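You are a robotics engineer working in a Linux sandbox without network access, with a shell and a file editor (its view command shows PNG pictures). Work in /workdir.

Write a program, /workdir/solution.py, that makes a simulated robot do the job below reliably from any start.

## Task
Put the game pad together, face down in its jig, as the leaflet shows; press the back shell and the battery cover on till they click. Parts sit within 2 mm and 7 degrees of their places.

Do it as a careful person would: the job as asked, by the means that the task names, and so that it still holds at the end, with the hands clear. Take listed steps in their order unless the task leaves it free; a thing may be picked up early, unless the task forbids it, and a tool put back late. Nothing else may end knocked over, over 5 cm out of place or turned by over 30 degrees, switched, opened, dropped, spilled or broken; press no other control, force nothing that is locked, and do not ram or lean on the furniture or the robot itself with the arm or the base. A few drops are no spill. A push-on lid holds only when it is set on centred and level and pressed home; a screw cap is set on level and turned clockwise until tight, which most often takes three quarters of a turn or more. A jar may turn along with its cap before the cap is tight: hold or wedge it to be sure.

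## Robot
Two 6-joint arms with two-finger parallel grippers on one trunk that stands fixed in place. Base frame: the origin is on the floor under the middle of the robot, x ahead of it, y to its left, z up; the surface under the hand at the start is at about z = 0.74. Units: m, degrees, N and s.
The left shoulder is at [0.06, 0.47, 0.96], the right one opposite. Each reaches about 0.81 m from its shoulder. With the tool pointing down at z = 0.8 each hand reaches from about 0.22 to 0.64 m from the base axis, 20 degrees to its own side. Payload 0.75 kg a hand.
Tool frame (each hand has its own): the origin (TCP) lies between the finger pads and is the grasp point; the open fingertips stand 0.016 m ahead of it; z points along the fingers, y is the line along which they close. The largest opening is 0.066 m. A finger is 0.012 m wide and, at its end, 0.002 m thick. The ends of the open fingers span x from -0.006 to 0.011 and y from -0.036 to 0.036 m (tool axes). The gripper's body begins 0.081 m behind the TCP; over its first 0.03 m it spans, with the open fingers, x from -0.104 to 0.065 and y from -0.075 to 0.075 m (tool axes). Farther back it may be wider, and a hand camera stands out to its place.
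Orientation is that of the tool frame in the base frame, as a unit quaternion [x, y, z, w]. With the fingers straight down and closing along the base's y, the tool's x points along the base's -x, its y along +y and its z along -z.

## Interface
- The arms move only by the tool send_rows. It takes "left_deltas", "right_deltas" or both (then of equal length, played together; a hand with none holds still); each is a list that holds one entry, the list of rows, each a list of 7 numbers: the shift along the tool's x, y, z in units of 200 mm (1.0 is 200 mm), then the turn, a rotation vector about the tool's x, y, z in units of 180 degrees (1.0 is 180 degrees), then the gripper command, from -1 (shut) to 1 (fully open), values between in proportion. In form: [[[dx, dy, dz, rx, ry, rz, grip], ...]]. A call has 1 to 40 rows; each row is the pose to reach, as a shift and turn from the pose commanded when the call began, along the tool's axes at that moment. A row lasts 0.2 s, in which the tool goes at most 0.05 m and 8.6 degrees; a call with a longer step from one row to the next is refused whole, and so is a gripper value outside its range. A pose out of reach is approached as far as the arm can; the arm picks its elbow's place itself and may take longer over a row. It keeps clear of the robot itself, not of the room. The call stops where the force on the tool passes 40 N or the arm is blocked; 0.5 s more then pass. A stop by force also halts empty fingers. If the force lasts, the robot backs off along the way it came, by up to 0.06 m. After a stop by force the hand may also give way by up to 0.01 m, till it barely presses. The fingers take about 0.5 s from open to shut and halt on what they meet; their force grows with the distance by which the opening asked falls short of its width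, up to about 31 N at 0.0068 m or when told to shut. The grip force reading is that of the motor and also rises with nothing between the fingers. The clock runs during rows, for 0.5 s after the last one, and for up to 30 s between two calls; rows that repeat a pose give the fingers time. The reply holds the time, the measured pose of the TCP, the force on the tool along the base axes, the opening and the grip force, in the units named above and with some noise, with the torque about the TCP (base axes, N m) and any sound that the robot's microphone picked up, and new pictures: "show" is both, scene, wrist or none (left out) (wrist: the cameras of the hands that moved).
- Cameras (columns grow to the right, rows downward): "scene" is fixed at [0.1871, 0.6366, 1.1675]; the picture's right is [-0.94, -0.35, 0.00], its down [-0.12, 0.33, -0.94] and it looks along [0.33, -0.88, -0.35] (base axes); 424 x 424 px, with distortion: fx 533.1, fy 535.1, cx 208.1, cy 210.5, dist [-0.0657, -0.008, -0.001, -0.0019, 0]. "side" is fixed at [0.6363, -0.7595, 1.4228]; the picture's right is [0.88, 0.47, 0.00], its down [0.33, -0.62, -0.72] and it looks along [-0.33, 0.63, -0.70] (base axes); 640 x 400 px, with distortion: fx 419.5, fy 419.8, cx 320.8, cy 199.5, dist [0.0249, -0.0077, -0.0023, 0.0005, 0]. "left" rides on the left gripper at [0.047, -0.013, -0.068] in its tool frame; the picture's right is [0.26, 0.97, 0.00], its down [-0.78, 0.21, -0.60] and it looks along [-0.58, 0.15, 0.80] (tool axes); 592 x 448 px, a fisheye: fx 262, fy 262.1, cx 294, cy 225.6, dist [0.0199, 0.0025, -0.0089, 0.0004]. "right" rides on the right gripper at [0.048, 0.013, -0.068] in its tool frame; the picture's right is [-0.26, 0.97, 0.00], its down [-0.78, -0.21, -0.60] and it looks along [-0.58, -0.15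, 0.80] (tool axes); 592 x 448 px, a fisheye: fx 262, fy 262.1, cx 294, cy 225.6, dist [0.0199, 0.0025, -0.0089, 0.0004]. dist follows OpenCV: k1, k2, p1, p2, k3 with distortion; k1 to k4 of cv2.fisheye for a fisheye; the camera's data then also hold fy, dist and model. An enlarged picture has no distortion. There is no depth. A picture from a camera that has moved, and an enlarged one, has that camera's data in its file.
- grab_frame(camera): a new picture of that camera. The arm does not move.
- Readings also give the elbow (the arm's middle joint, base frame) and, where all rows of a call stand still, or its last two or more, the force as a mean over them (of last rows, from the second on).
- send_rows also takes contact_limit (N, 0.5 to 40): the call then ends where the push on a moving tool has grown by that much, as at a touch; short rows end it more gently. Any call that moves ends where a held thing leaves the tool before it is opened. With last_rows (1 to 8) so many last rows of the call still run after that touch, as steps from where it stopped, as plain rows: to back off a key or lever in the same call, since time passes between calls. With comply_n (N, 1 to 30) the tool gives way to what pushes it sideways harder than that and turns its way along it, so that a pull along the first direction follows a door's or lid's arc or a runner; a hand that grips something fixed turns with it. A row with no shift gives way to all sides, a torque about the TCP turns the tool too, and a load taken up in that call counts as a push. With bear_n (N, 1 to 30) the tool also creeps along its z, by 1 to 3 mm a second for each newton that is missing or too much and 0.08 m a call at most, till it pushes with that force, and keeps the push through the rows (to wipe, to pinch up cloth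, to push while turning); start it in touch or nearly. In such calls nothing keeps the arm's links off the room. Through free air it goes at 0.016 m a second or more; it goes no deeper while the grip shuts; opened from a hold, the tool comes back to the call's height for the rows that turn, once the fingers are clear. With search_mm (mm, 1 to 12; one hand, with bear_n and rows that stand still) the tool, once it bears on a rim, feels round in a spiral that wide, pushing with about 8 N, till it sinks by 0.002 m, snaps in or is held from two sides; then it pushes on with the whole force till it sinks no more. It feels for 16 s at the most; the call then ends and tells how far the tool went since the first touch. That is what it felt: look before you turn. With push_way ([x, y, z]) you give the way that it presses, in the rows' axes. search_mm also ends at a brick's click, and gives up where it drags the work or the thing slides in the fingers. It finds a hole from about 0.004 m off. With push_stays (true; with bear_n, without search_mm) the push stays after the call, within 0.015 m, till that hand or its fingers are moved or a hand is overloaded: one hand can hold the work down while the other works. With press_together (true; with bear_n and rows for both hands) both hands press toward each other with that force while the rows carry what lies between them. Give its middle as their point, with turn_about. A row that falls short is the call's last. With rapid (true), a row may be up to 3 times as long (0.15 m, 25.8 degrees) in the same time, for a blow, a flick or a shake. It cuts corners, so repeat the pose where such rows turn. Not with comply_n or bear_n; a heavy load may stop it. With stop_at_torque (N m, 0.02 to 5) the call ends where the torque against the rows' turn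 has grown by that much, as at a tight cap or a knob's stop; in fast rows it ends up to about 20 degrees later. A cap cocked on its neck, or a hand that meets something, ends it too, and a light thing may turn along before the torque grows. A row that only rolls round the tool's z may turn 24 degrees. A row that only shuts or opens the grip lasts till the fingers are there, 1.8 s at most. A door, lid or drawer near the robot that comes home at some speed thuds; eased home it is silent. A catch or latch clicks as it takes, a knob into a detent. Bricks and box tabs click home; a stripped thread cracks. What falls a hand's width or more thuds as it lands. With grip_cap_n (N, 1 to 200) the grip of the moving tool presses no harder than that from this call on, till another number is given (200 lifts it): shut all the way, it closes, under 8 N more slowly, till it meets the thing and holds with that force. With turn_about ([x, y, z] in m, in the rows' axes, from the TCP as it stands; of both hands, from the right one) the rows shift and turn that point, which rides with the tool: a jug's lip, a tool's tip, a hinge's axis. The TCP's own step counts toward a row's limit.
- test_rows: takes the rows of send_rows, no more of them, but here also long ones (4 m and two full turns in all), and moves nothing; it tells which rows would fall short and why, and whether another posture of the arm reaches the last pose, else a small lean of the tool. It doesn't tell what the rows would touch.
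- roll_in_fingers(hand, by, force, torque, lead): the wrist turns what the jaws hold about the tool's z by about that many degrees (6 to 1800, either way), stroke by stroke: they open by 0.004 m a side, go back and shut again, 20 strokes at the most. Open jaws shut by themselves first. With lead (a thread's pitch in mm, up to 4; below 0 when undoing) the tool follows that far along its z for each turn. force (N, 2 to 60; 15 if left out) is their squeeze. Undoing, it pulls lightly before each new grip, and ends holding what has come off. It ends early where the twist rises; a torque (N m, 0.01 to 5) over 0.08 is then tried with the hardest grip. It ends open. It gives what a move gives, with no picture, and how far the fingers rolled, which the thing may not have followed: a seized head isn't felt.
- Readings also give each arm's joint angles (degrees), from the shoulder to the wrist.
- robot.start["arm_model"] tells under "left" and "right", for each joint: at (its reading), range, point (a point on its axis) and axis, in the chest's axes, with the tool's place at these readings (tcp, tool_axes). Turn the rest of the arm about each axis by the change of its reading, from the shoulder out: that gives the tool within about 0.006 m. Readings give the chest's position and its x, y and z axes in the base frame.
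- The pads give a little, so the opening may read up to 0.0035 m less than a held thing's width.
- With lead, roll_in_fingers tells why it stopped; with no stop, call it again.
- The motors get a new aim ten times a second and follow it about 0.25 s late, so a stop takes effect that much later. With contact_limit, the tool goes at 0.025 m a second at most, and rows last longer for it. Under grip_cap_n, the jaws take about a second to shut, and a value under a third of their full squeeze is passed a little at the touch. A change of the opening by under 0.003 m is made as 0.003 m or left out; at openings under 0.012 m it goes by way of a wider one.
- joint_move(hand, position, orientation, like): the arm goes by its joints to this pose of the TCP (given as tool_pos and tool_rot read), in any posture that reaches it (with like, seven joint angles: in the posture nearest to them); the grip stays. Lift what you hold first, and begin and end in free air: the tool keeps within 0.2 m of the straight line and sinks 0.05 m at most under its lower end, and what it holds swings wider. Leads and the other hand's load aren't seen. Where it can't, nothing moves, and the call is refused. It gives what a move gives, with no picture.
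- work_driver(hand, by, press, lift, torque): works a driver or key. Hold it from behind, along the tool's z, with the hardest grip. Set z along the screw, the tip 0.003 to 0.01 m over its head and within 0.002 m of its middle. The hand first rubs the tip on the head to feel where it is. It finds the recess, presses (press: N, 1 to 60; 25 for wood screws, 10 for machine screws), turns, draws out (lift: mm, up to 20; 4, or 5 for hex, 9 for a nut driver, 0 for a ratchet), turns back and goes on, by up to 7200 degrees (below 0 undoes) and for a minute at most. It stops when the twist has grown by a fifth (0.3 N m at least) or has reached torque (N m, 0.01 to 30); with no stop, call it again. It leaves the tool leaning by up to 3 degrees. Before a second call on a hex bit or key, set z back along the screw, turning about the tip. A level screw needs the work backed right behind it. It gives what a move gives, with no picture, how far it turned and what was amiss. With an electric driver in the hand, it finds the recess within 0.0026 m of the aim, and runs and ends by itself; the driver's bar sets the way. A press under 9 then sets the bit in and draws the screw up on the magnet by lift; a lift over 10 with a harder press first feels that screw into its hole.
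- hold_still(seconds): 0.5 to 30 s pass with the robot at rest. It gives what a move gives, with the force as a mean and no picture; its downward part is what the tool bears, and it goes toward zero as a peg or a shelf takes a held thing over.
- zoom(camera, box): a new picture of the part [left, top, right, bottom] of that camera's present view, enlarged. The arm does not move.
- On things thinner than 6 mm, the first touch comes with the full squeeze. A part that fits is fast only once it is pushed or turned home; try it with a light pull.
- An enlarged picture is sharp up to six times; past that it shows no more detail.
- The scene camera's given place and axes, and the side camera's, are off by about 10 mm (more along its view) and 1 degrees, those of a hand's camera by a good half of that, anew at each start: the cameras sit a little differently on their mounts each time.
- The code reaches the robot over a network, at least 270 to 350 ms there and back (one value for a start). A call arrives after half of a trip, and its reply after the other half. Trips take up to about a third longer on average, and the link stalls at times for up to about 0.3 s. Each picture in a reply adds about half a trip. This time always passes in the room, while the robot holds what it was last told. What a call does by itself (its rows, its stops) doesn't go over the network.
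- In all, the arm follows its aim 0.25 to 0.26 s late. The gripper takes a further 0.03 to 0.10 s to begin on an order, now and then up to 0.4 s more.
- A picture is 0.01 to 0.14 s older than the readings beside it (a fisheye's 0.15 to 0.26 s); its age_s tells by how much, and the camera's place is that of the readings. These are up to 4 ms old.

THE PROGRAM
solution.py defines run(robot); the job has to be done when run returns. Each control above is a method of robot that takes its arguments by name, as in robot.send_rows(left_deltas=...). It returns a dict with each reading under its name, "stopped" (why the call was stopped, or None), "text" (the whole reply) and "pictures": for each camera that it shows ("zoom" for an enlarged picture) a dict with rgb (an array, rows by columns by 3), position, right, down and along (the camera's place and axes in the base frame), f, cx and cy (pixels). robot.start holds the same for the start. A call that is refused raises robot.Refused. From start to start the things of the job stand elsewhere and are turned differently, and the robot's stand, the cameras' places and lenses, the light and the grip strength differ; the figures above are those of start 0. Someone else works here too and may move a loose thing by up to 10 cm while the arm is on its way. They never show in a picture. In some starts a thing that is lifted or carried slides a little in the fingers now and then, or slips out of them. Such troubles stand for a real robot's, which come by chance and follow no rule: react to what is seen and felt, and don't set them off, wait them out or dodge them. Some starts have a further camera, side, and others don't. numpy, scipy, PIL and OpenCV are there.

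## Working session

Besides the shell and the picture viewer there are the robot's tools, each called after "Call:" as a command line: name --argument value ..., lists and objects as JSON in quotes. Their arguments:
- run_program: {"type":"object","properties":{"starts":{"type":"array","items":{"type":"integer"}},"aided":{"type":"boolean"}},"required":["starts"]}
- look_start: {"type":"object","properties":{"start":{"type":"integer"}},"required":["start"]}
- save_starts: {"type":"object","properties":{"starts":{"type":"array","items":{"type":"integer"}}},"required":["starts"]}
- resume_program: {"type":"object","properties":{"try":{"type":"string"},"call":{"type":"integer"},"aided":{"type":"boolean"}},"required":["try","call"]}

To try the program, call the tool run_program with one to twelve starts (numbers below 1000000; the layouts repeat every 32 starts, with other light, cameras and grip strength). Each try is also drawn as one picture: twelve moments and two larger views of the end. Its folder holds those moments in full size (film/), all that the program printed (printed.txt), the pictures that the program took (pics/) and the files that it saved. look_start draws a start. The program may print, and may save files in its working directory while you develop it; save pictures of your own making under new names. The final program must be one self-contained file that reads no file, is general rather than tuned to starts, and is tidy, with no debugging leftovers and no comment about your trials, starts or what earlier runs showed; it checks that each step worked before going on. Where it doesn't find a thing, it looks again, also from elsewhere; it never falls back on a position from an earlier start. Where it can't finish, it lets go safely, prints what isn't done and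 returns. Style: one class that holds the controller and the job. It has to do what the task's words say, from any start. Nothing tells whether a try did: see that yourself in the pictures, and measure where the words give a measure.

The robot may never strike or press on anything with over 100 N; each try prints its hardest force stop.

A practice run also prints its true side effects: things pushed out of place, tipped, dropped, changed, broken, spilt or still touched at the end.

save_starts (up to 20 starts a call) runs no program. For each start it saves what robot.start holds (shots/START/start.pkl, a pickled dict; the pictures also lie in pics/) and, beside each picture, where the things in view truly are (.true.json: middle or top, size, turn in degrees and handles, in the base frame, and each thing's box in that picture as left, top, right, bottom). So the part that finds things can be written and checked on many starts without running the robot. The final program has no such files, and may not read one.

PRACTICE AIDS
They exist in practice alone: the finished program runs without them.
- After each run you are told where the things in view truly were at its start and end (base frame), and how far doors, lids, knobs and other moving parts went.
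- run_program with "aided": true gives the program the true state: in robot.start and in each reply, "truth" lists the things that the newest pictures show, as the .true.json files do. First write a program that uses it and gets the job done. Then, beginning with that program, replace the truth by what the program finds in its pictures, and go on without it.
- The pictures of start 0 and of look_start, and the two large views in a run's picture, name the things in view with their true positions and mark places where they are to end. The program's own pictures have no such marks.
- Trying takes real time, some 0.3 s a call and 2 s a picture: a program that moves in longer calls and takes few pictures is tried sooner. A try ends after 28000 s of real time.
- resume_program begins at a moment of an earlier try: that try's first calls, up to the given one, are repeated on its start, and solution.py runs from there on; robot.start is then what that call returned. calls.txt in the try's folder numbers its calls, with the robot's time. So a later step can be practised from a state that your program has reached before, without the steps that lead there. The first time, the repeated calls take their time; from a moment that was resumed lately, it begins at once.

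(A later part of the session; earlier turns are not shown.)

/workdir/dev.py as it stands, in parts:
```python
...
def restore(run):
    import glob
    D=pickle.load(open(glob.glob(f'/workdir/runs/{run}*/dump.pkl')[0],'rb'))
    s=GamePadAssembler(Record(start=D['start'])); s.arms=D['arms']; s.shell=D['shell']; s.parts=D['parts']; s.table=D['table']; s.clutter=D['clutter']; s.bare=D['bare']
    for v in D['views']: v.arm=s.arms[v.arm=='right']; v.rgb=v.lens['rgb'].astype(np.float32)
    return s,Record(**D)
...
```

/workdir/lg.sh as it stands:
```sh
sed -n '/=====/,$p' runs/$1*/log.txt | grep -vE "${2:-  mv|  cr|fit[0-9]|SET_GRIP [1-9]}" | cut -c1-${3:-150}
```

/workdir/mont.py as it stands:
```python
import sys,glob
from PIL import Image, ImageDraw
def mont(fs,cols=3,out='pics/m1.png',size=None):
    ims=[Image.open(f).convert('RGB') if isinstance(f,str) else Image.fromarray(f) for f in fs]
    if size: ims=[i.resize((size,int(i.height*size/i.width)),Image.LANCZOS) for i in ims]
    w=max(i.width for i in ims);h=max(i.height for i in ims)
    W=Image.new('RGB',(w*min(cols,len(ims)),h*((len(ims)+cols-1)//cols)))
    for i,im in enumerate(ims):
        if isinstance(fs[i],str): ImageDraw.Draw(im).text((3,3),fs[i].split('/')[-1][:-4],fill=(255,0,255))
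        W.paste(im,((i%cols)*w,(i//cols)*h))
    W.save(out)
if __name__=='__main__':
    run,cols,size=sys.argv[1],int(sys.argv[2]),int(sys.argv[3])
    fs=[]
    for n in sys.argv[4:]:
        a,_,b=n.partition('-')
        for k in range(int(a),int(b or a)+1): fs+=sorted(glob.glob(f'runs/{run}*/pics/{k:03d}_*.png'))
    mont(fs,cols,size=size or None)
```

```bash
cd /workdir; sh lg.sh 022_start0 '  mv|  cr|fit[0-9]|SET_GRIP|EXAMINE True|PICK_UP True|INSERT True' 140 | awk '/PLAN/{p=$0;next} {if(p)print p;p="";print}'
```

```text
 126.5 ===== 0 direction key call 56
 134.3 PLAN direction key [445.0 -336.4 741.4 y-120.2 t0.1] right c0.7 w31 l7.3 tilt10 off [-1.  1.] seat [-42.0 0.0 7.5 y0.0 t0.0]
 145.9 HELD True 29.8 chg [ 0.25 -0.13 -0.22  0.39 -0.62 -0.05] [187.3 -29.2 15.5 y-30.7 t0.8]
 150.6 HELD True 29.8 chg [-0.34  0.39  0.28  0.3  -0.06  0.2 ] [-42.1 -1.4 23.2 y-0.2 t0.3]
 157.4 PROBE 4 [ 0.46 -0.46 -0.84] [ 0.51 -0.15 -0.15]
 159.5 HELD True 29.8 chg [ 0.19  0.28 -0.43 -0.4  -0.1  -0.39] [-41.9 0.0 9.4 y0.6 t0.4]
 164.4 SEAT direction key True [ 0.11 -0.22 -0.16 -0.12 -0.06 -0.03]
 164.4 ===== 1 start strip call 74
 170.3 PLAN start strip [298.0 7.7 740.7 y22.8 t0.5] right c2.2 w32 l6.5 tilt10 off [0. 1.] seat [0.0 -6.0 7.8 y0.0 t0.0]
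 181.7 HELD True 31.2 chg [-0.49  1.65 -1.19 -2.13 -0.37  2.07] [-157.0 -178.1 14.1 y111.4 t2.7]
 189.4 HELD True 31.0 chg [ 1.09 -0.55  1.68  1.06  0.27 -1.  ] [1.3 -8.3 22.0 y0.9 t1.5]
 196.4 PROBE 4 [0.05 0.57 0.85] [ 0.86  0.04 -0.13]
 198.5 HELD True 31.0 chg [-1.49 -1.03  1.86  0.64 -2.01  0.23] [0.5 -4.1 7.8 y-0.2 t2.1]
 203.9 SEAT start strip True [ 0.13 -0.09  0.52  1.71 -0.01 -0.02]
 203.9 ===== 2 orange button call 93
 209.1 PLAN orange button [391.6 -101.4 741.0 y-44.3 t0.3] right c0.9 w13 l7.5 tilt10 off [0. 1.] seat [30.0 0.0 7.4 y15.0 t0.0]
 220.4 HELD True 11.8 chg [-0.72  0.58  0.56 -1.16  0.1   0.68] [-51.1 -83.0 15.3 y45.0 t1.7]
 224.4 HELD True 11.8 chg [ 0.14 -0.37 -0.04  0.23  0.21 -0.03] [31.1 -0.9 22.8 y14.8 t0.5]
 232.9 PROBE 4 [-0.14 -0.26  0.53] [0.3  0.11 0.05]
 235.3 HELD True 11.8 chg [ 0.11  0.04 -0.11 -0.46 -0.55  0.34] [30.3 0.0 7.9 y14.8 t1.0]
 240.0 SEAT orange button True [ 0.2  -0.58  0.22  0.06 -0.06 -0.32]
 240.0 ===== 3 orange button call 113
 244.4 PLAN orange button [442.6 -266.9 741.4 y46.0 t0.3] right c1.2 w13 l7.5 tilt10 off [ 1. -0.] seat [42.0 -12.0 7.4 y180.0 t0.0]
 257.8 HELD True 11.8 chg [ 0.84  0.08  0.29 -1.14  0.36 -0.16] [116.5 -30.1 15.9 y136.9 t1.3]
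 262.4 HELD True 11.8 chg [-0.41  0.88 -0.32 -0.23 -0.08 -0.35] [41.1 -13.5 23.7 y-179.3 t0.2]
 271.0 PROBE 4 [-0.18 -0.04 -0.05] [ 0.15  0.18 -0.29]
 273.2 HELD True 11.5 chg [-0.16  0.16  0.45  0.12 -0.29 -0.14] [42.1 -12.1 8.4 y-179.8 t0.3]
 278.0 SEAT orange button True [-0.    0.06 -0.41 -0.29 -0.54  0.04]
 278.0 ===== 4 cream button call 134
 282.6 PLAN cream button [341.6 -79.5 740.8 y-46.2 t0.2] right c1.3 w13 l7.5 tilt10 off [-0.  1.] seat [42.0 12.0 7.4 y-45.0 t0.0]
 297.6 HELD True 11.8 chg [-0.09  0.85  0.35  1.07 -0.26  0.53] [-71.0 -133.4 14.6 y43.0 t1.2]
 304.2 HELD True 11.8 chg [-0.18 -1.57 -0.3   0.26  0.22 -0.31] [44.3 9.2 22.6 y-44.9 t0.3]
 309.6 PROBE 4 [-0.27  0.01  0.03] [-0.62 -0.05 -0.04]
 311.8 HELD True 11.8 chg [-0.21 -0.02  0.89  0.04 -0.63 -0.13] [42.0 12.7 8.2 y-44.9 t0.6]
 316.4 SEAT cream button True [ 0.42 -0.27  0.12  0.15 -0.02 -0.07]
 316.4 ===== 5 cream button call 154
 323.0 PLAN cream button [395.4 -190.1 741.1 y46.3 t0.2] right c2.0 w13 l7.5 tilt15 off [2. 0.] seat [54.0 0.0 7.4 y180.0 t0.0]
 334.4 HELD True 12.0 chg [ 0.02  0.68  0.02 -1.03 -0.1   0.21] [39.0 -77.8 15.3 y136.4 t1.1]
 339.0 HELD True 12.0 chg [-0.66  0.52 -0.21 -0.16  0.01  0.14] [54.4 -2.3 23.9 y-179.9 t0.3]
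 353.4 PROBE 4 [0.9  0.64 2.85] [ 0.47 -0.26  0.25]
 355.3 HELD True 12.0 chg [ 0.05 -0.06 -0.11  0.34  0.18  0.1 ] [53.8 -0.0 22.3 y179.8 t0.5]
 355.3 INSERT False
 362.1 HELD True 12.0 chg [ 0.39 -1.25  0.29  0.17  0.12  0.12] [130.8 -5.0 8.4 y89.9 t0.2]
 369.6 PUT_BACK
 373.3 PLAN cream button [469.5 -279.4 742.2 y2.4 t0.4] right c2.0 w13 l7.5 tilt15 off [1. 1.] seat [54.0 0.0 7.4 y150.0 t0.0]
 383.4 HELD True 12.0 chg [-0.23  0.49  0.23  0.54 -0.15  1.06] [129.0 -2.8 15.6 y91.5 t0.8]
 388.6 HELD True 12.0 chg [-0.27  0.46 -0.53 -0.49  0.06  0.53] [52.5 -1.5 24.1 y149.7 t0.7]
 397.3 PROBE 4 [-0.95 -0.31  1.15] [-0.19  0.56  0.14]
 399.3 HELD True 12.0 chg [ 0.99  0.23 -1.12  1.54 -9.76 -0.36] [53.7 -0.2 22.2 y149.9 t10.0]
 406.8 PROBE 4 [-0.34 -0.2   0.34] [ 1.33 -9.74 -0.39]
 408.8 HELD True 12.0 chg [-0.88 -0.12  1.28 -1.13  9.68  1.12] [54.6 -0.2 12.3 y148.9 t9.8]
 414.1 SEAT cream button True [-0.37 -0.16  0.21  0.38 -0.17 -0.  ]
 414.1 ===== 6 rubber call 203
 426.5 PLAN rubber [491.2 122.3 754.1 y-27.2 t0.1] left c14.7 w44 l-2 tilt10 off [1. 0.] spare [310.0 0.0 741.1 y-90.0 t0.0]
 438.1 HELD True 43.2 chg [-0.38 -0.28 -0.49  1.68 -0.03 -0.26] [-271.6 14.6 27.6 y63.0 t1.7]
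 443.6 HELD True 43.2 chg [-0.21 -0.73  0.12  0.12 -0.07  0.01] [-149.6 -164.8 10.2 y0.2 t0.1]
 463.2 PLAN rubber [310.4 -2.4 740.3 y-89.6 t0.1] right c4.4 w44 l0 tilt15 off [-2.  0.] seat [-42.0 0.0 19.0 y0.0 t0.0]
 474.4 HELD True 43.2 chg [ 2.37  1.66 -0.92  0.79  0.86 -0.55] [-146.3 -165.6 14.0 y0.4 t0.8]
 478.8 HELD True 43.2 chg [-1.59 -0.26  0.08  0.28 -0.35  0.16] [-42.4 1.0 38.1 y-0.3 t0.5]
 487.8 PROBE 4 [0.11 0.4  0.41] [ 0.01 -0.24  0.12]
 490.0 HELD True 43.2 chg [ 0.26 -0.04 -0.07 -0.2  -0.07 -0.18] [-42.1 -0.3 19.6 y0.4 t0.2]
 494.9 SEAT rubber True [-0.   -0.14  0.04 -0.23  0.13  0.33]
 494.9 ===== 7 rubber call 239
 499.6 PLAN rubber [456.8 54.4 754.9 y-27.0 t0.0] right c7.2 w44 l-2 tilt25 off [-0. -5.] seat [42.0 0.0 19.0 y90.0 t0.0]
 509.1 HELD True 43.2 chg [-0.47  0.87 -1.2  -3.21  0.27  1.39] [-203.1 -20.6 28.0 y63.1 t3.9]
 513.8 HELD True 43.2 chg [-0.59 -0.26 -0.87 -0.11 -0.06 -0.02] [41.0 -0.3 36.1 y90.3 t0.1]
 524.6 PROBE 4 [-0.22 -0.27 -0.8 ] [-0.34  0.24  0.05]
 526.6 HELD True 43.2 chg [ 0.35  0.84  0.29  0.01  0.08 -0.01] [42.1 0.4 21.1 y89.9 t0.1]
 531.4 SEAT rubber True [ 0.15 -0.11 -0.09  0.13 -0.14 -0.07]
 531.4 ===== 8 board call 259
 537.1 PLAN board [528.4 60.8 755.0 y-116.9 t0.2] right c18.0 w46 l0 tilt30 off [32. -0.] seat [0.0 0.0 23.0 y0.0 t0.0]
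 549.0 HELD False 0.0 chg [ 0.  0.  0. -0. -0. -0.] [-209.2 53.7 29.6 y-27.1 t0.4]
 549.0 PICK_UP False
 551.5 SURVEY cover[ 344 -277] battery[ 361 -415] back she[ 556 -348] battery[467 301] board[512  71]
 551.5 PUT_BACK
 551.5 PLAN board [511.5 70.9 754.6 y62.8 t0.0] left c32.0 w46 l0 tilt30 off [15. -0.] spare [350.0 -80.0 741.1 y150.0 t0.0]
 565.3 EXAMINE False [511.5 70.9 754.6 y62.8 t0.0]
 567.8 SURVEY cover[ 344 -277] battery[ 361 -415] back she[ 556 -348] battery[467 301] board[510  71]
 567.8 PLAN board [510.0 71.2 754.6 y63.4 t0.0] left c29.4 w46 l-2 tilt25 off [15. -0.] spare [350.0 -40.0 741.1 y165.0 t0.0]
 571.7 EXAMINE False [510.0 71.2 754.6 y63.4 t0.0]
 574.3 SURVEY cover[ 344 -277] battery[ 361 -415] back she[ 556 -348] battery[467 301] board[512  73]
 574.3 PLAN board [511.5 73.3 754.6 y62.7 t0.0] left c29.9 w46 l-2 tilt25 off [15. -0.] spare [350.0 -40.0 741.1 y165.0 t0.0]
 577.9 EXAMINE False [511.5 73.3 754.6 y62.7 t0.0]
 580.5 SURVEY cover[ 344 -277] battery[ 361 -415] back she[ 556 -348] battery[467 301] board[512  73]
 580.5 PLAN board [511.8 73.5 754.6 y62.6 t0.0] left c30.0 w46 l-2 tilt25 off [15. -0.] spare [350.0 -40.0 741.1 y165.0 t0.0]
 584.4 EXAMINE False [511.8 73.5 754.6 y62.6 t0.0]
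 587.0 SURVEY cover[ 344 -277] battery[ 361 -415] back she[ 556 -348] battery[467 301] board[512  74]
 604.4 SURVEY cover[ 344 -277] battery[ 361 -415] back she[ 556 -348] battery[467 301] board[512  74]
 623.7 SURVEY cover[ 344 -277] battery[ 361 -415] back she[ 556 -348] battery[467 301] board[512  74]
 623.7 PLAN board [511.7 73.8 754.6 y62.7 t0.0] left c29.9 w46 l-2 tilt25 off [15. -0.] spare [350.0 -40.0 741.1 y165.0 t0.0]
 633.4 EXAMINE False [511.7 73.8 754.6 y62.7 t0.0]
 636.2 SURVEY cover[ 344 -277] battery[ 361 -415] back she[ 556 -348] battery[467 301] board[511  74]
 636.2 PLAN board [511.2 73.5 754.6 y63.1 t0.0] left c29.5 w46 l-2 tilt20 off [16. -0.] spare [330.0 -20.0 741.1 y180.0 t0.0]
 639.8 EXAMINE False [511.2 73.5 754.6 y63.1 t0.0]
 642.3 SURVEY cover[ 344 -277] battery[ 361 -415] back she[ 556 -348] battery[467 301] board[511  73]
 642.3 PLAN board [510.9 73.2 754.6 y62.7 t0.0] left c29.7 w46 l-2 tilt25 off [15. -0.] spare [350.0 -40.0 741.1 y165.0 t0.0]
 645.7 EXAMINE False [510.9 73.2 754.6 y62.7 t0.0]
 648.3 SURVEY cover[ 344 -277] battery[ 361 -415] back she[ 556 -348] battery[467 301] board[512  74]
 648.3 PLAN board [511.5 73.5 754.6 y62.7 t0.0] left c29.9 w46 l-2 tilt25 off [15. -0.] spare [350.0 -40.0 741.1 y165.0 t0.0]
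 652.0 EXAMINE False [511.5 73.5 754.6 y62.7 t0.0]
 654.7 SURVEY cover[ 344 -277] battery[ 361 -415] back she[ 556 -348] battery[467 301] board[512  73]
 671.9 SURVEY cover[ 344 -277] battery[ 361 -415] back she[ 556 -348] battery[467 301] board[512  73]
 687.7 SURVEY cover[ 344 -277] battery[ 361 -415] back she[ 556 -348] battery[467 301] board[512  73] cream bu[ 629 -371]
 687.7 PLAN board [511.7 73.4 754.6 y62.7 t0.0] left c29.9 w46 l-2 tilt25 off [15. -0.] spare [350.0 -40.0 741.1 y165.0 t0.0]
 697.3 EXAMINE False [511.7 73.4 754.6 y62.7 t0.0]
 699.7 SURVEY cover[ 344 -277] battery[ 361 -415] back she[ 556 -348] battery[467 301] cream bu[ 629 -371] board[512  73]
 699.7 PLAN board [511.6 73.3 754.6 y62.7 t0.0] left c29.9 w46 l-2 tilt25 off [15. -0.] spare [350.0 -40.0 741.1 y165.0 t0.0]
 703.3 EXAMINE False [511.6 73.3 754.6 y62.7 t0.0]
 705.9 SURVEY cover[ 344 -277] battery[ 361 -415] back she[ 556 -348] battery[467 301] cream bu[ 629 -371] board[512  74]
 705.9 PLAN board [511.7 73.5 754.6 y62.7 t0.0] left c29.9 w46 l-2 tilt25 off [15. -0.] spare [350.0 -40.0 741.1 y165.0 t0.0]
 709.8 EXAMINE False [511.7 73.5 754.6 y62.7 t0.0]
 712.4 SURVEY cover[ 344 -277] battery[ 361 -415] back she[ 556 -348] battery[467 301] cream bu[ 629 -371] board[512  73]
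 712.4 PLAN board [511.8 73.4 754.6 y62.7 t0.0] left c30.0 w46 l-2 tilt25 off [15. -0.] spare [350.0 -40.0 741.1 y165.0 t0.0]
 716.3 EXAMINE False [511.8 73.4 754.6 y62.7 t0.0]
 719.0 SURVEY cover[ 344 -277] battery[ 361 -415] back she[ 556 -348] battery[467 301] cream bu[ 629 -371] board[512  74]
 736.4 SURVEY cover[ 344 -277] battery[ 361 -415] back she[ 556 -348] battery[467 301] cream bu[ 629 -371] board[512  74] cream bu[492 516]
 756.0 SURVEY cover[ 344 -277] battery[ 361 -415] back she[ 556 -348] battery[467 301] cream bu[ 629 -371] board[512  74] cream bu[492 516] 
 756.0 PLAN board [511.6 73.6 754.6 y62.7 t0.0] left c29.9 w46 l-2 tilt25 off [15. -0.] spare [350.0 -40.0 741.1 y165.0 t0.0]
 768.0 EXAMINE False [511.6 73.6 754.6 y62.7 t0.0]
 770.6 SURVEY cover[ 344 -277] battery[ 361 -415] back she[ 556 -348] battery[467 301] cream bu[ 629 -371] cream bu[492 516] battery[491 364
 770.6 PLAN board [511.7 73.5 754.6 y62.7 t0.0] left c29.9 w46 l-2 tilt25 off [15. -0.] spare [350.0 -40.0 741.1 y165.0 t0.0]
 774.2 EXAMINE False [511.7 73.5 754.6 y62.7 t0.0]
 776.8 SURVEY cover[ 344 -277] battery[ 361 -415] back she[ 556 -348] battery[467 301] cream bu[ 629 -371] cream bu[492 516] battery[491 364
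 776.8 PLAN board [511.5 73.8 754.6 y62.8 t0.0] left c29.7 w46 l-2 tilt25 off [15. -0.] spare [350.0 -40.0 741.1 y165.0 t0.0]
 780.5 EXAMINE False [511.5 73.8 754.6 y62.8 t0.0]
 783.1 SURVEY cover[ 344 -277] battery[ 361 -415] back she[ 556 -348] battery[467 301] cream bu[ 629 -371] cream bu[492 516] battery[491 364
 783.1 PLAN board [511.4 73.8 754.6 y62.6 t0.0] left c29.8 w46 l-2 tilt25 off [15. -0.] spare [350.0 -40.0 741.1 y165.0 t0.0]
 786.8 EXAMINE False [511.4 73.8 754.6 y62.6 t0.0]
 789.4 SURVEY cover[ 344 -277] battery[ 361 -415] back she[ 556 -348] battery[467 301] cream bu[ 629 -371] cream bu[492 516] battery[491 364
```

```bash
cd /workdir && sh lg.sh 022_start1 '  mv|  cr|fit[0-9]|SET_GRIP|EXAMINE True|PICK_UP True|INSERT True|HELD True' 900 | awk '/PLAN/{p=$0;next} {if(p)print p;p="";print}'
```

```text
 124.4 ===== 0 direction key call 56
 134.5 PLAN direction key [464.2 0.7 739.1 y-113.8 t0.1] right c4.9 w31 l7.3 tilt35 off [-2.  2.] seat [-42.0 0.0 7.5 y0.0 t0.0]
 147.8 HELD False 29.6 chg [ 0.  0.  0.  0. -0. -0.] [-103.0 -106.7 15.3 y-22.6 t0.2]
 147.8 PICK_UP False
 153.2 HELD False 29.6 chg [ 0.  0.  0.  0. -0. -0.] [-121.6 -101.0 8.7 y0.3 t0.1]
 161.4 PUT_BACK
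 163.5 PLAN direction key [470.6 20.2 738.8 y-91.2 t0.1] right c4.3 w31 l7.3 tilt35 off [-2.  2.] seat [-42.0 0.0 7.5 y0.0 t0.0]
 173.3 HELD False 29.6 chg [ 0. -0.  0. -0.  0. -0.] [-122.0 -100.9 15.2 y-0.1 t0.5]
 173.3 PICK_UP False
 185.0 PUT_BACK
 187.2 PLAN direction key [470.1 21.1 738.6 y-91.3 t0.1] right c4.3 w31 l7.3 tilt35 off [-2.  2.] seat [-42.0 0.0 7.5 y0.0 t0.0]
 196.9 HELD False 29.6 chg [ 0. -0. -0. -0. -0. -0.] [-123.1 -100.0 14.5 y-1.7 t0.4]
 196.9 PICK_UP False
 200.8 HELD False 29.6 chg [ 0. -0. -0. -0. -0. -0.] [-120.1 -99.9 8.2 y-0.1 t0.3]
 208.9 PUT_BACK
 211.1 PLAN direction key [470.4 20.2 738.8 y-89.6 t0.2] right c4.3 w31 l7.3 tilt35 off [-2.  2.] seat [-42.0 0.0 7.5 y0.0 t0.0]
 231.8 PROBE 4 [-0.02 -0.24 -0.11] [0.35 0.09 0.08]
 233.8 HELD False 29.6 chg [ 0. -0. -0. -0.  0. -0.] [-41.8 1.4 9.1 y-0.1 t0.2]
 245.4 PROBE 4 [0.24 0.1  0.26] [-0.17  0.27  0.11]
 247.4 HELD False 29.6 chg [ 0. -0. -0.  0. -0.  0.] [-41.0 0.7 9.1 y-0.2 t0.2]
 259.5 PROBE 4 [-0.28  0.24  0.72] [ 0.22 -0.02 -0.16]
 266.5 SEAT direction key True [-0.12  0.03 -0.29 -0.15 -0.08 -0.16]
 266.5 ===== 1 start strip call 130
 266.5 PLAN start strip [573.5 -268.9 739.4 y28.3 t0.0] right c9.1 w32 l6.5 tilt25 off [-0. -3.] seat [0.0 -6.0 7.8 y180.0 t0.0]
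 274.2 EXAMINE False [573.5 -268.9 739.4 y28.3 t0.0]
 277.0 SURVEY cream bu[376 -89] orange b[ 419 -304] cream bu[ 401 -207] rubber[534  98] rubber[525 172] battery[481 -77] back she[ 478 -209] board[588 142] cover[ 580 -358] orange b[ 678 -298] start st[ 487 -300] start st[ 621 -420] board[ 388 -499]
 281.0 PLAN start strip [487.4 -299.8 739.9 y27.4 t0.6] right c9.7 w32 l6.5 tilt20 off [-0. -2.] seat [0.0 -6.0 7.8 y180.0 t0.0]
 296.4 INSERT False
 309.4 PUT_BACK
 311.9 PLAN start strip [430.6 -99.4 739.3 y134.7 t0.5] right c6.5 w32 l6.5 tilt25 off [-0. -3.] seat [0.0 -6.0 7.8 y180.0 t0.0]
 326.3 INSERT False
 338.6 PUT_BACK
 340.8 PLAN start strip [470.7 -19.5 739.3 y134.7 t0.4] right c5.1 w32 l6.5 tilt30 off [-0. -3.] seat [0.0 -6.0 7.8 y180.0 t0.0]
 358.2 INSERT False
 370.4 PUT_BACK
 372.9 PLAN start strip [471.1 -18.8 739.3 y134.5 t0.4] right c5.1 w32 l6.5 tilt30 off [-0. -3.] seat [0.0 -6.0 7.8 y180.0 t0.0]
 395.9 PROBE 4 [0.06 0.4  0.05] [ 0.07 -0.17  0.09]
 402.4 SEAT start strip True [-0.35 -0.23  0.35 -0.81  0.23  0.08]
 402.4 ===== 2 orange button call 200
 408.0 PLAN orange button [419.8 -304.3 739.3 y-46.1 t0.3] right c4.8 w13 l7.5 tilt20 off [1. 2.] seat [30.0 0.0 7.4 y45.0 t0.0]
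 429.7 PROBE 4 [ 0.02 -0.2  -1.17] [-0.47  0.22  0.29]
 436.1 SEAT orange button True [-0.04  0.03  0.22  0.25 -0.2  -0.01]
 436.1 ===== 3 orange button call 218
 440.9 PLAN orange button [677.4 -299.0 739.5 y0.3 t0.3] right c3.6 w13 l7.5 tilt30 off [3. 1.] seat [42.0 -12.0 7.4 y105.0 t0.0]
 464.8 PROBE 4 [-0.32 -0.19 -0.9 ] [-0.08  0.74 -0.14]
 471.6 SEAT orange button True [ 0.08  0.11  0.13  0.24 -0.37  0.04]
 471.6 ===== 4 cream button call 237
 476.9 PLAN cream button [378.0 -90.0 739.3 y-90.5 t0.3] right c5.0 w13 l7.5 tilt20 off [-1.  1.] seat [42.0 12.0 7.4 y-15.0 t0.0]
 505.8 PROBE 4 [1.3  0.3  2.88] [ 0.38  0.02 -0.17]
 516.1 PROBE 4 [ 0.76 -0.06  2.99] [-0.17  0.    0.19]
 526.3 PROBE 4 [0.67 0.06 1.46] [-0.19  0.01 -0.01]
 533.1 SEAT cream button True [ 0.19 -0.69  0.27  0.11  0.39 -0.13]
 533.1 ===== 5 cream button call 271
 538.2 PLAN cream button [401.8 -209.8 739.2 y-45.0 t0.3] right c4.5 w13 l7.5 tilt20 off [0. 2.] seat [54.0 0.0 7.4 y0.0 t0.0]
 560.4 PROBE 4 [0.1  0.54 0.18] [ 1.61 -9.42 -0.97]
 567.8 SEAT cream button True [-0.29 -0.36  0.21  0.21  0.79  0.28]
 567.8 ===== 6 rubber call 289
 617.9 PLAN rubber [471.0 40.5 739.1 y-45.2 t0.2] right c12.9 w44 l0 tilt35 off [-0. -5.] seat [-42.0 0.0 19.0 y0.0 t0.0]
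 644.5 PROBE 4 [-0.78  0.07 -2.14] [ 0.21  0.16 -0.12]
 650.9 SEAT rubber True [ 0.27 -0.31 -0.11  0.24 -0.02 -0.05]
 650.9 ===== 7 rubber call 327
 705.2 PLAN rubber [392.6 19.6 739.0 y-89.9 t0.1] right c6.9 w44 l0 tilt25 off [ 5. -0.] seat [42.0 0.0 19.0 y-90.0 t0.0]
 728.1 PROBE 4 [0.1  0.56 1.53] [ 0.09  0.4  -0.18]
 735.3 SEAT rubber True [-0.03  0.1  -0.31 -0.03  0.3  -0.34]
 735.3 ===== 8 board call 360
 788.6 PLAN board [430.9 0.1 739.2 y-90.2 t0.2] right c12.6 w46 l0 tilt30 off [15. -0.] seat [0.0 0.0 23.0 y0.0 t0.0]
 814.9 PROBE 4 [ 0.01 -0.17 -0.69] [ 0.3   0.19 -0.08]
 821.3 SEAT board True [-0.5   0.48  0.08  0.2  -0.24  0.05]
 821.3 ===== 9 back shell call 399
 825.8 PLAN back shell [479.6 -208.5 739.3 y-90.1 t0.1] right c11.3 w58 l6 tilt25 off [12. -0.] seat [0.0 0.0 19.0 y0.0 t0.0]
 849.3 PROBE 4 [0.55 0.58 2.64] [-0.18  0.19 -0.22]
 867.2 PROBE 4 [ 0.06 -0.06 -0.98] [-0.25 -0.28  0.02]
 873.8 SEAT back shell True [-0.44 -0.05  0.5   0.05 -0.28  0.05]
 886.3 STOP stopped in row 13 (right hand): the force on the tool passed its limit at 40 N (the readings are from after the stop); the commanded pose is now the measured one
 886.3 BEAR time_s: 885.2 | left_tool_pos: [0.3194, 0.3292, 0.9488] | left_tool_rot: [0.006, 1.0, -0.003, 0.018] | left_ft_force: [-0.3, 0.0, 0.6] | left_mean force: [-0.04, -0.23, -0.04] | left_ft_torque: [0.01, 0.0, -0.01] | left_opening: 0.0513 | left_grip_force: 0.1 | left_joint angles: [28.9, -8.9, 0.0, 121.9, -0.7, 65.1, 28.4] | left_elbow: [0.0711, 0.4641, 1.2659] | right_tool_pos: [0.5791, -0.0848, 0.7957] | right_tool_rot: [-0.293, 0.92, 0.052, 0.257] | right_ft_force: [-0.9, -0.1, 5.7] | right_mean force: [-7.92, -5.43, 14.83] | right_ft_torque: [-0.04, -0.05, 0.06] | right_opening: 0.0 | right_grip_force: 25.8 | right_joint angles: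 [38.0, 52.6, 0.0, 62.4, -8.0, 35.2, 8.0] | right_elbow: [0.2761, -0.3011, 1.0951] | right joints allow a turn about the tool's z of: [160.0, -180.0] | chest position: [-0.0002, -0.0003, 0.9601] | chest axes: [[1.0, 0.0001, 0.0004], [-0.0001, 1.0, 0.
 890.6 PRESS right False
 890.6 SEAT back shell True [ 0.01  0.98  0.62 -3.29 -0.23  0.12]
 901.8 BEAR time_s: 901.8 | left_tool_pos: [0.3197, 0.3293, 0.949] | left_tool_rot: [0.006, 1.0, -0.003, 0.018] | left_ft_force: [0.2, -0.3, -0.2] | left_mean force: [0.28, 0.04, -0.08] | left_ft_torque: [0.01, -0.01, 0.0] | left_opening: 0.0513 | left_grip_force: 0.0 | left_joint angles: [28.9, -8.9, 0.0, 121.9, -0.7, 65.1, 28.4] | left_elbow: [0.0711, 0.4641, 1.2659] | right_tool_pos: [0.5859, -0.132, 0.7933] | right_tool_rot: [-0.293, 0.927, 0.043, 0.231] | right_ft_force: [-20.8, -14.2, 29.5] | right_mean force: [-9.33, -5.88, 20.72] | right_ft_torque: [-0.21, 0.5, -0.08] | right_opening: 0.0 | right_grip_force: 6.1 | right_joint angles: [33.5, 49.8, 0.0, 67.5, -4.2, 35.8, 1.3] | right_elbow: [0.2828, -0.3221, 1.1081] | right joints allow a turn about the tool's z of: [170.0, -170.0] | chest position: [-0.0005, 0.0, 0.9599] | chest axes: [[1.0, 0.0, 0.0008], [0.0, 1.0, 0.0], [-0.0008
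 906.5 PRESS right False
 906.5 SEAT back shell True [ 0.07  0.2   0.04 -0.53 -0.3  -0.15]
 920.3 BEAR time_s: 920.3 | left_tool_pos: [0.3197, 0.3293, 0.949] | left_tool_rot: [0.006, 1.0, -0.003, 0.018] | left_ft_force: [0.3, 0.0, -0.4] | left_mean force: [0.08, -0.12, -0.04] | left_ft_torque: [0.01, -0.03, -0.01] | left_opening: 0.0513 | left_grip_force: 0.0 | left_joint angles: [28.9, -8.9, 0.0, 121.9, -0.7, 65.1, 28.4] | left_elbow: [0.0711, 0.4641, 1.2659] | right_tool_pos: [0.5853, -0.1325, 0.7929] | right_tool_rot: [-0.294, 0.927, 0.041, 0.229] | right_ft_force: [-18.3, -12.2, 30.1] | right_mean force: [-9.31, -6.05, 21.01] | right_ft_torque: [-0.32, 0.71, -0.07] | right_opening: 0.0 | right_grip_force: 8.4 | right_joint angles: [33.6, 49.8, 0.0, 67.3, -4.4, 36.2, 1.3] | right_elbow: [0.283, -0.322, 1.108] | right joints allow a turn about the tool's z of: [170.0, -170.0] | chest position: [-0.0007, 0.0, 0.96] | chest axes: [[1.0, 0.0, 0.0008], [0.0, 1.0, 0.0001], [-0.00
 925.0 PRESS right False
 925.0 SEAT back shell True [ 0.03  0.18  0.08 -0.47 -0.21 -0.1 ]
 935.3 BEAR time_s: 935.3 | left_tool_pos: [0.3197, 0.3293, 0.949] | left_tool_rot: [0.006, 1.0, -0.003, 0.018] | left_ft_force: [0.9, 0.1, 0.0] | left_mean force: [0.02, -0.18, 0.06] | left_ft_torque: [0.02, 0.01, -0.02] | left_opening: 0.0513 | left_grip_force: 0.0 | left_joint angles: [28.9, -8.9, 0.0, 121.9, -0.7, 65.1, 28.5] | left_elbow: [0.0711, 0.4641, 1.2659] | right_tool_pos: [0.5862, -0.1328, 0.793] | right_tool_rot: [-0.297, 0.926, 0.04, 0.231] | right_ft_force: [-13.6, -7.9, 30.1] | right_mean force: [-9.66, -6.29, 21.03] | right_ft_torque: [-0.39, 0.7, -0.03] | right_opening: 0.0 | right_grip_force: 6.8 | right_joint angles: [33.5, 49.9, 0.0, 67.3, -4.5, 36.0, 0.9] | right_elbow: [0.283, -0.322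, 1.1081] | right joints allow a turn about the tool's z of: [170.0, -170.0] | chest position: [-0.0007, -0.0001, 0.96] | chest axes: [[1.0, 0.0, 0.0008], [0.0, 1.0, 0.0001], [-0.0008
 940.0 PRESS right False
 940.0 SEAT back shell True [-0.15  0.15  0.12 -0.5  -0.19 -0.17]
 951.1 STOP stopped in row 18 (right hand): the force on the tool passed its limit at 40 N (the readings are from after the stop); the commanded pose is now the measured one
 951.1 BEAR time_s: 950.0 | left_tool_pos: [0.3197, 0.3293, 0.949] | left_tool_rot: [0.006, 1.0, -0.003, 0.018] | left_ft_force: [-0.2, -0.8, 0.4] | left_mean force: [0.12, 0.11, 0.1] | left_ft_torque: [-0.03, 0.01, 0.01] | left_opening: 0.0513 | left_grip_force: 0.0 | left_joint angles: [28.9, -8.9, 0.0, 121.9, -0.7, 65.1, 28.5] | left_elbow: [0.0711, 0.4641, 1.2659] | right_tool_pos: [0.586, -0.1321, 0.7945] | right_tool_rot: [-0.296, 0.926, 0.039, 0.229] | right_ft_force: [-3.2, -2.1, 1.5] | right_mean force: [-8.81, -5.59, 18.45] | right_ft_torque: [0.17, -0.18, 0.0] | right_opening: 0.0 | right_grip_force: 0.1 | right_joint angles: [33.6, 49.8, 0.0, 67.0, -4.8, 36.5, 1.4] | right_elbow: [0.283, -0.3223, 1.108] | right joints allow a turn about the tool's z of: [170.0, -170.0] | chest position: [-0.0002, -0.0, 0.9601] | chest axes: [[1.0, 0.0, 0.0001], [0.0, 1.0, 0.0], [-0.0001, 0.0,
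 955.9 PRESS right False
```

```bash
cd /workdir && sed -n '/===== 8 board/,/PICK_UP/p' runs/022_start0/log.txt | cut -c1-150; sed -n '/===== 0 /,/PICK_UP/p' runs/022_start1/log.txt | cut -c1-150 | grep fit; sed -n '/ 281.0 PLAN/,/INSERT/p' runs/022_start1/log.txt | cut -c1-150
```

```text
 531.4 ===== 8 board call 259
 531.4 PLAN board [525.9 61.6 754.6 y63.4 t0.0] right c33.6 w46 l-2 tilt30 off [-32.   0.] spare [330.0 0.0 741.1 y135.0 t0.0]
 537.1   mv r [512.  33. 823.] err [-1.95 -0.98 -0.82] [-0.23  0.33  0.04] F [-5.3, -5.5, -3.0] rch 573
 537.1 fit126 v83 board m0.98 t1.00 d [ 0.48 -2.56  0.37] [  0.32   0.03 179.63]
 537.1 EXAMINE True [528.4 60.8 755.0 y-116.9 t0.2]
 537.1 PLAN board [528.4 60.8 755.0 y-116.9 t0.2] right c18.0 w46 l0 tilt30 off [32. -0.] seat [0.0 0.0 23.0 y0.0 t0.0]
 540.5   mv r [514.  32. 769.] err [-0.79 -0.97 -0.45] [-0.24  0.1   0.  ] F [-7.3, -7.4, -1.6] rch 573
 540.5 fit127 v84 board m0.93 t1.00 d [0.03 0.09 0.42] [0.04 0.01 0.01]
 543.6   mv r [514.  32. 758.] err [0.05 0.46 0.72] [-0.11 -0.16  0.09] F [10.6, 10.4, -2.4] rch 574
 546.8 SET_GRIP 0 -> 0.0 0.1
 549.0   mv r [515.  32. 774.] err [-0.36 -0.85 -0.11] [0.12 0.1  0.15] F [6.4, 6.8, -1.8] rch 573
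 549.0 HELD False 0.0 chg [ 0.  0.  0. -0. -0. -0.] [-209.2 53.7 29.6 y-27.1 t0.4]
 549.0 PICK_UP False
 134.5 fit14 v24 key m0.95 t1.00 d [-1.07  2.09 -0.3 ] [ 0.05 -0.07 -1.94]
 134.5 fit15 v24 key m0.99 t1.00 d [-0.03  0.03 -0.04] [ 0.05 -0.    0.18]
 139.0 fit16 v25 key m0.89 t1.00 d [ 0.25 -0.32  0.25] [-0.27 -0.13  0.09]
 139.0 fit17 v25 key m0.91 t1.00 d [-0.    0.01  0.  ] [-0.01 -0.02 -0.15]
 147.8 fit18 v26 key m0.81 t1.00 d [0.47 0.08 0.42] [ 0.03 -0.6   0.29]
 147.8 fit19 v26 key m0.81 t1.00 d [-1.24  1.78 -0.14] [10.63  9.97  0.21]
 147.8 fit20 v26 key m0.42 t0.86 d [-0.57  1.73 -1.95] [ 0.03 -0.06 -3.32]
 147.8 fit21 v26 key m0.80 t1.00 d [ 1.66 -1.08  2.84] [ 0.03 -0.54  0.22]
 147.8 fit22 v26 key m0.51 t1.00 d [-0.15  0.52  0.11] [ 0.01 -0.14 -0.27]
 147.8 fit23 v26 key m0.26 t0.59 d [ 0.01  0.77 -0.73] [2.12 1.86 0.02]
 147.8 fit24 v26 key m0.52 t0.86 d [-0.02  0.19  0.22] [-1.59  0.73  1.05]
 281.0 PLAN start strip [487.4 -299.8 739.9 y27.4 t0.6] right c9.7 w32 l6.5 tilt20 off [-0. -2.] seat [0.0 -6.0 7.8 y180.0 t0.0]
 283.9   mv r [ 488. -302.  756.] err [0.09 0.94 0.93] [-0.09  0.09  0.08] F [-0.6, -0.7, -0.1] rch 458
 283.9 fit105 v49 strip m0.96 t1.00 d [-0.25 -0.04 -0.54] [-0.11 -0.08  0.09]
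 286.7   mv r [ 488. -302.  748.] err [-0.37  0.81 -0.63] [-0.13  0.27 -0.1 ] F [-2.4, -1.8, -0.5] rch 457
 288.7 SET_GRIP 0 -> 31.2 19.8
 291.1   mv r [ 488. -301.  762.] err [-0.36 -0.28 -2.21] [ 0.16 -0.02  0.02] F [2.0, 0.8, -2.0] rch 457
 291.1 fit106 v50 strip m0.94 t1.00 d [-0.08 -0.13  2.36] [-0.17  2.28  0.85]
 291.1 HELD True 31.2 chg [-0.9   0.24 -2.18  1.86 -0.17 -1.57] [198.6 -82.4 15.4 y118.4 t2.4]
 291.1 PICK_UP True
 296.4   mv r [ 565. -102.  768.] err [-0.17 -0.07 -0.52] [0.   0.08 0.02] F [2.9, 2.9, -2.0] rch 563
 296.4 fit107 v51 strip m0.99 t0.97 d [-0.67 -0.27 -0.7 ] [ 0.22  0.37 -0.41]
 296.4 HELD True 31.2 chg [-0.05 -0.67  0.73  0.49  0.2   0.27] [0.7 -5.9 21.8 y179.6 t0.5]
 296.4 fit108 v51 front shell m0.84 t1.00 d [ 0.   -0.02 -0.32] [ 0.01  0.05 -0.01]
 296.4 INSERT False
```

```bash
cd /workdir && python - <<'EOF'
from mont import mont
mont(['runs/022_start0/f/127.jpg','runs/022_start0/f/128.jpg','runs/022_start0/f/130.jpg','runs/022_start1/f/018.jpg','runs/022_start1/f/105.jpg','runs/022_start1/f/106.jpg'],3,size=500)
EOF
```

```text
(no output)
```

View /workdir/pics/m1.png

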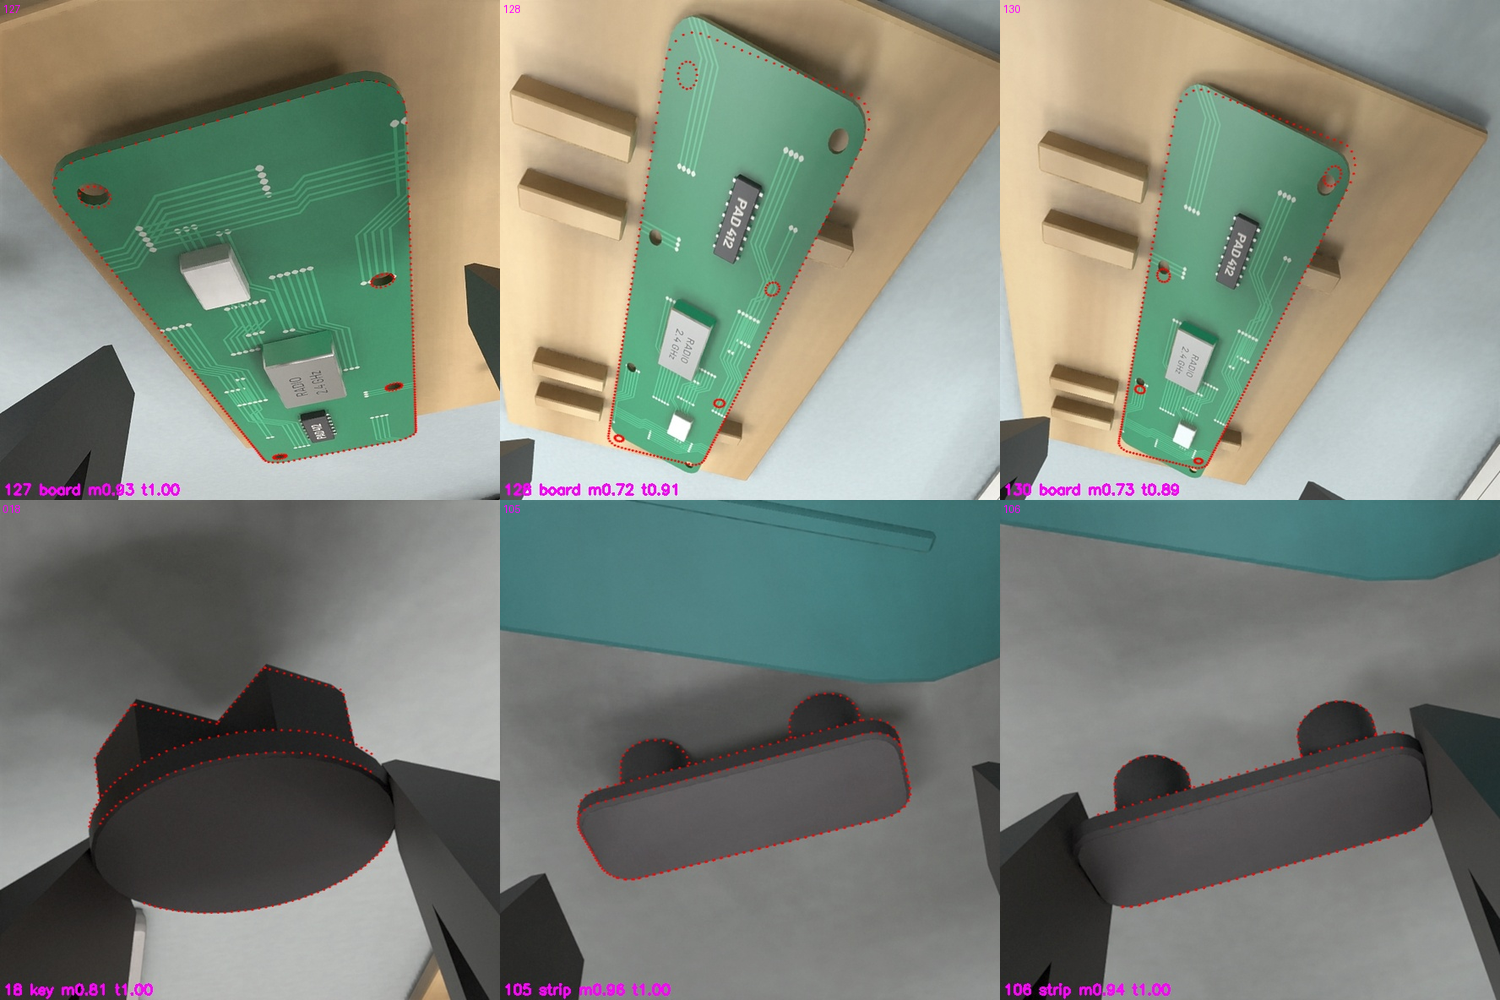

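```bash
cd /workdir && cat > cmpv.py <<'EOF'
import sys
from dev import *
from mont import mont
def norm_view(v,c,half=.33,n=500):
    g=np.linspace(-half,half,n); X,Y=np.meshgrid(g+c[0],g+c[1])
    px=np.dstack([X,Y])*v.lens['f']+(v.lens['cx'],v.lens['cy'])
    return cv2.remap(v.lens['rgb'],px.astype(np.float32),None,cv2.INTER_LINEAR)
if __name__=='__main__':
    s,D=restore(sys.argv[1]); ims=[]
    for pair in sys.argv[3:]:
        a,b=[D.views[int(k)] for k in pair.split(',')]; t=a.arm.tips[:3,3]; c=t[:2]/t[2]
        A,B=[cv2.cvtColor(norm_view(v,c,float(sys.argv[2])),cv2.COLOR_RGB2GRAY) for v in (a,b)]
        A,B=[(255*(x/255.)**.6).astype(np.uint8) for x in (A,B)]
        ims.append(np.dstack([A,B,B]))
    mont(ims,3)
EOF
sed -n '/===== 4 /,/===== 5/p' runs/022_start0/log.txt | grep -E "fit|HELD" | cut -c1-120;  sed -n '/===== 1 /,/===== 2/p' runs/022_start0/log.txt | grep -E "fit|HELD" | cut -c1-120
```

```text
 282.6 fit58 v48 button m0.95 t1.00 d [ 0.64 -0.14 -0.32] [ 0.21  0.01 -1.19]
 286.3 fit59 v49 button m0.95 t1.00 d [0.18 0.38 0.07] [ 0.11  0.04 -0.39]
 297.6 fit60 v50 button m0.99 t1.00 d [-0.75 -0.01 -0.34] [ 0.49 -0.85 -0.72]
 297.6 HELD True 11.8 chg [-0.09  0.85  0.35  1.07 -0.26  0.53] [-71.0 -133.4 14.6 y43.0 t1.2]
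 304.2 fit61 v51 button m0.98 t1.00 d [1.55 0.53 0.3 ] [-0.12 -0.36  0.26]
 304.2 HELD True 11.8 chg [-0.18 -1.57 -0.3   0.26  0.22 -0.31] [44.3 9.2 22.6 y-44.9 t0.3]
 304.2 fit62 v51 front shell m0.95 t1.00 d [-0.14  0.71  0.27] [ 0.05  0.01 -0.02]
 311.8 fit63 v52 button m1.00 t1.00 d [-0.12  0.45 -0.85] [0.63 0.11 0.11]
 311.8 HELD True 11.8 chg [-0.21 -0.02  0.89  0.04 -0.63 -0.13] [42.0 12.7 8.2 y-44.9 t0.6]
 316.4 fit64 v53 front shell m0.91 t0.95 d [-0.15  0.77  0.29] [-0.1  -0.05 -0.04]
 316.4 fit65 v53 button m1.00 t1.00 d [ 0.42 -0.27  0.12] [ 0.15 -0.02 -0.07]
 316.4 fit66 v53 button m1.00 t1.00 d [ 0.31 -0.3  -0.39] [-0.42 -0.52  0.  ]
 170.3 fit25 v30 strip m0.99 t1.00 d [-0.39 -1.07 -0.41] [0.48 0.1  1.04]
 173.3 fit26 v31 strip m0.99 t1.00 d [ 0.13 -0.07 -0.29] [ 0.08 -0.03 -0.02]
 181.7 fit27 v32 strip m0.98 t1.00 d [-1.98  0.33  1.25] [ 0.38  2.46 -1.66]
 181.7 HELD True 31.2 chg [-0.49  1.65 -1.19 -2.13 -0.37  2.07] [-157.0 -178.1 14.1 y111.4 t2.7]
 189.4 fit28 v33 strip m0.92 t0.95 d [ 0.79 -0.82 -1.84] [-0.28 -1.22  0.79]
 189.4 HELD True 31.0 chg [ 1.09 -0.55  1.68  1.06  0.27 -1.  ] [1.3 -8.3 22.0 y0.9 t1.5]
 189.4 fit29 v33 front shell m0.86 t1.00 d [0.05 0.35 0.02] [-0.    0.06  0.03]
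 198.5 fit30 v34 strip m0.99 t0.36 d [ 1.12  1.73 -1.28] [ 1.66 -0.5  -0.24]
 198.5 fit31 v34 strip m0.99 t0.36 d [ 1.08  3.77 -0.8 ] [16.44 -0.26  0.08]
 198.5 fit32 v34 strip m1.00 t0.54 d [ 0.98  0.66 -1.  ] [-0.92 -0.79 -0.49]
 198.5 fit33 v34 strip m0.99 t0.52 d [1.05 1.55 1.35] [ 2.02 -0.56 -0.28]
 198.5 fit34 v34 strip m0.55 t0.42 d [ 0.2   0.03 -1.01] [5.42 0.01 0.55]
 198.5 fit35 v34 strip m1.00 t0.45 d [ 0.75  0.65 -1.16] [-0.64  0.71 -0.16]
 198.5 fit36 v34 strip m0.00 t1.00 d [0. 0. 0.] [-0.  0. -0.]
 198.5 HELD True 31.0 chg [-1.49 -1.03  1.86  0.64 -2.01  0.23] [0.5 -4.1 7.8 y-0.2 t2.1]
 203.9 fit37 v35 front shell m0.95 t1.00 d [-0.21  0.26  0.02] [-0.01  0.03 -0.02]
 203.9 fit38 v35 strip m1.00 t1.00 d [ 0.13 -0.09  0.52] [ 1.71 -0.01 -0.02]
 203.9 fit39 v35 strip m0.98 t1.00 d [-0.33 -0.72 -0.54] [1.05 1.   0.48]
```

```bash
cd /workdir && python cmpv.py 022_start0 0.25 50,51 51,52 32,33 33,34 && python - <<'EOF'
from PIL import Image
from mont import mont
import numpy as np
a=Image.open('pics/m1.png').convert('RGB'); 
for i,k in enumerate((28,32)): a.paste(Image.open(f'runs/022_start0/f/{k:03d}.jpg').resize((500,500)),(500+500*i,500))
a.save('pics/m1.png')
EOF
```

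```text
(no output)
```

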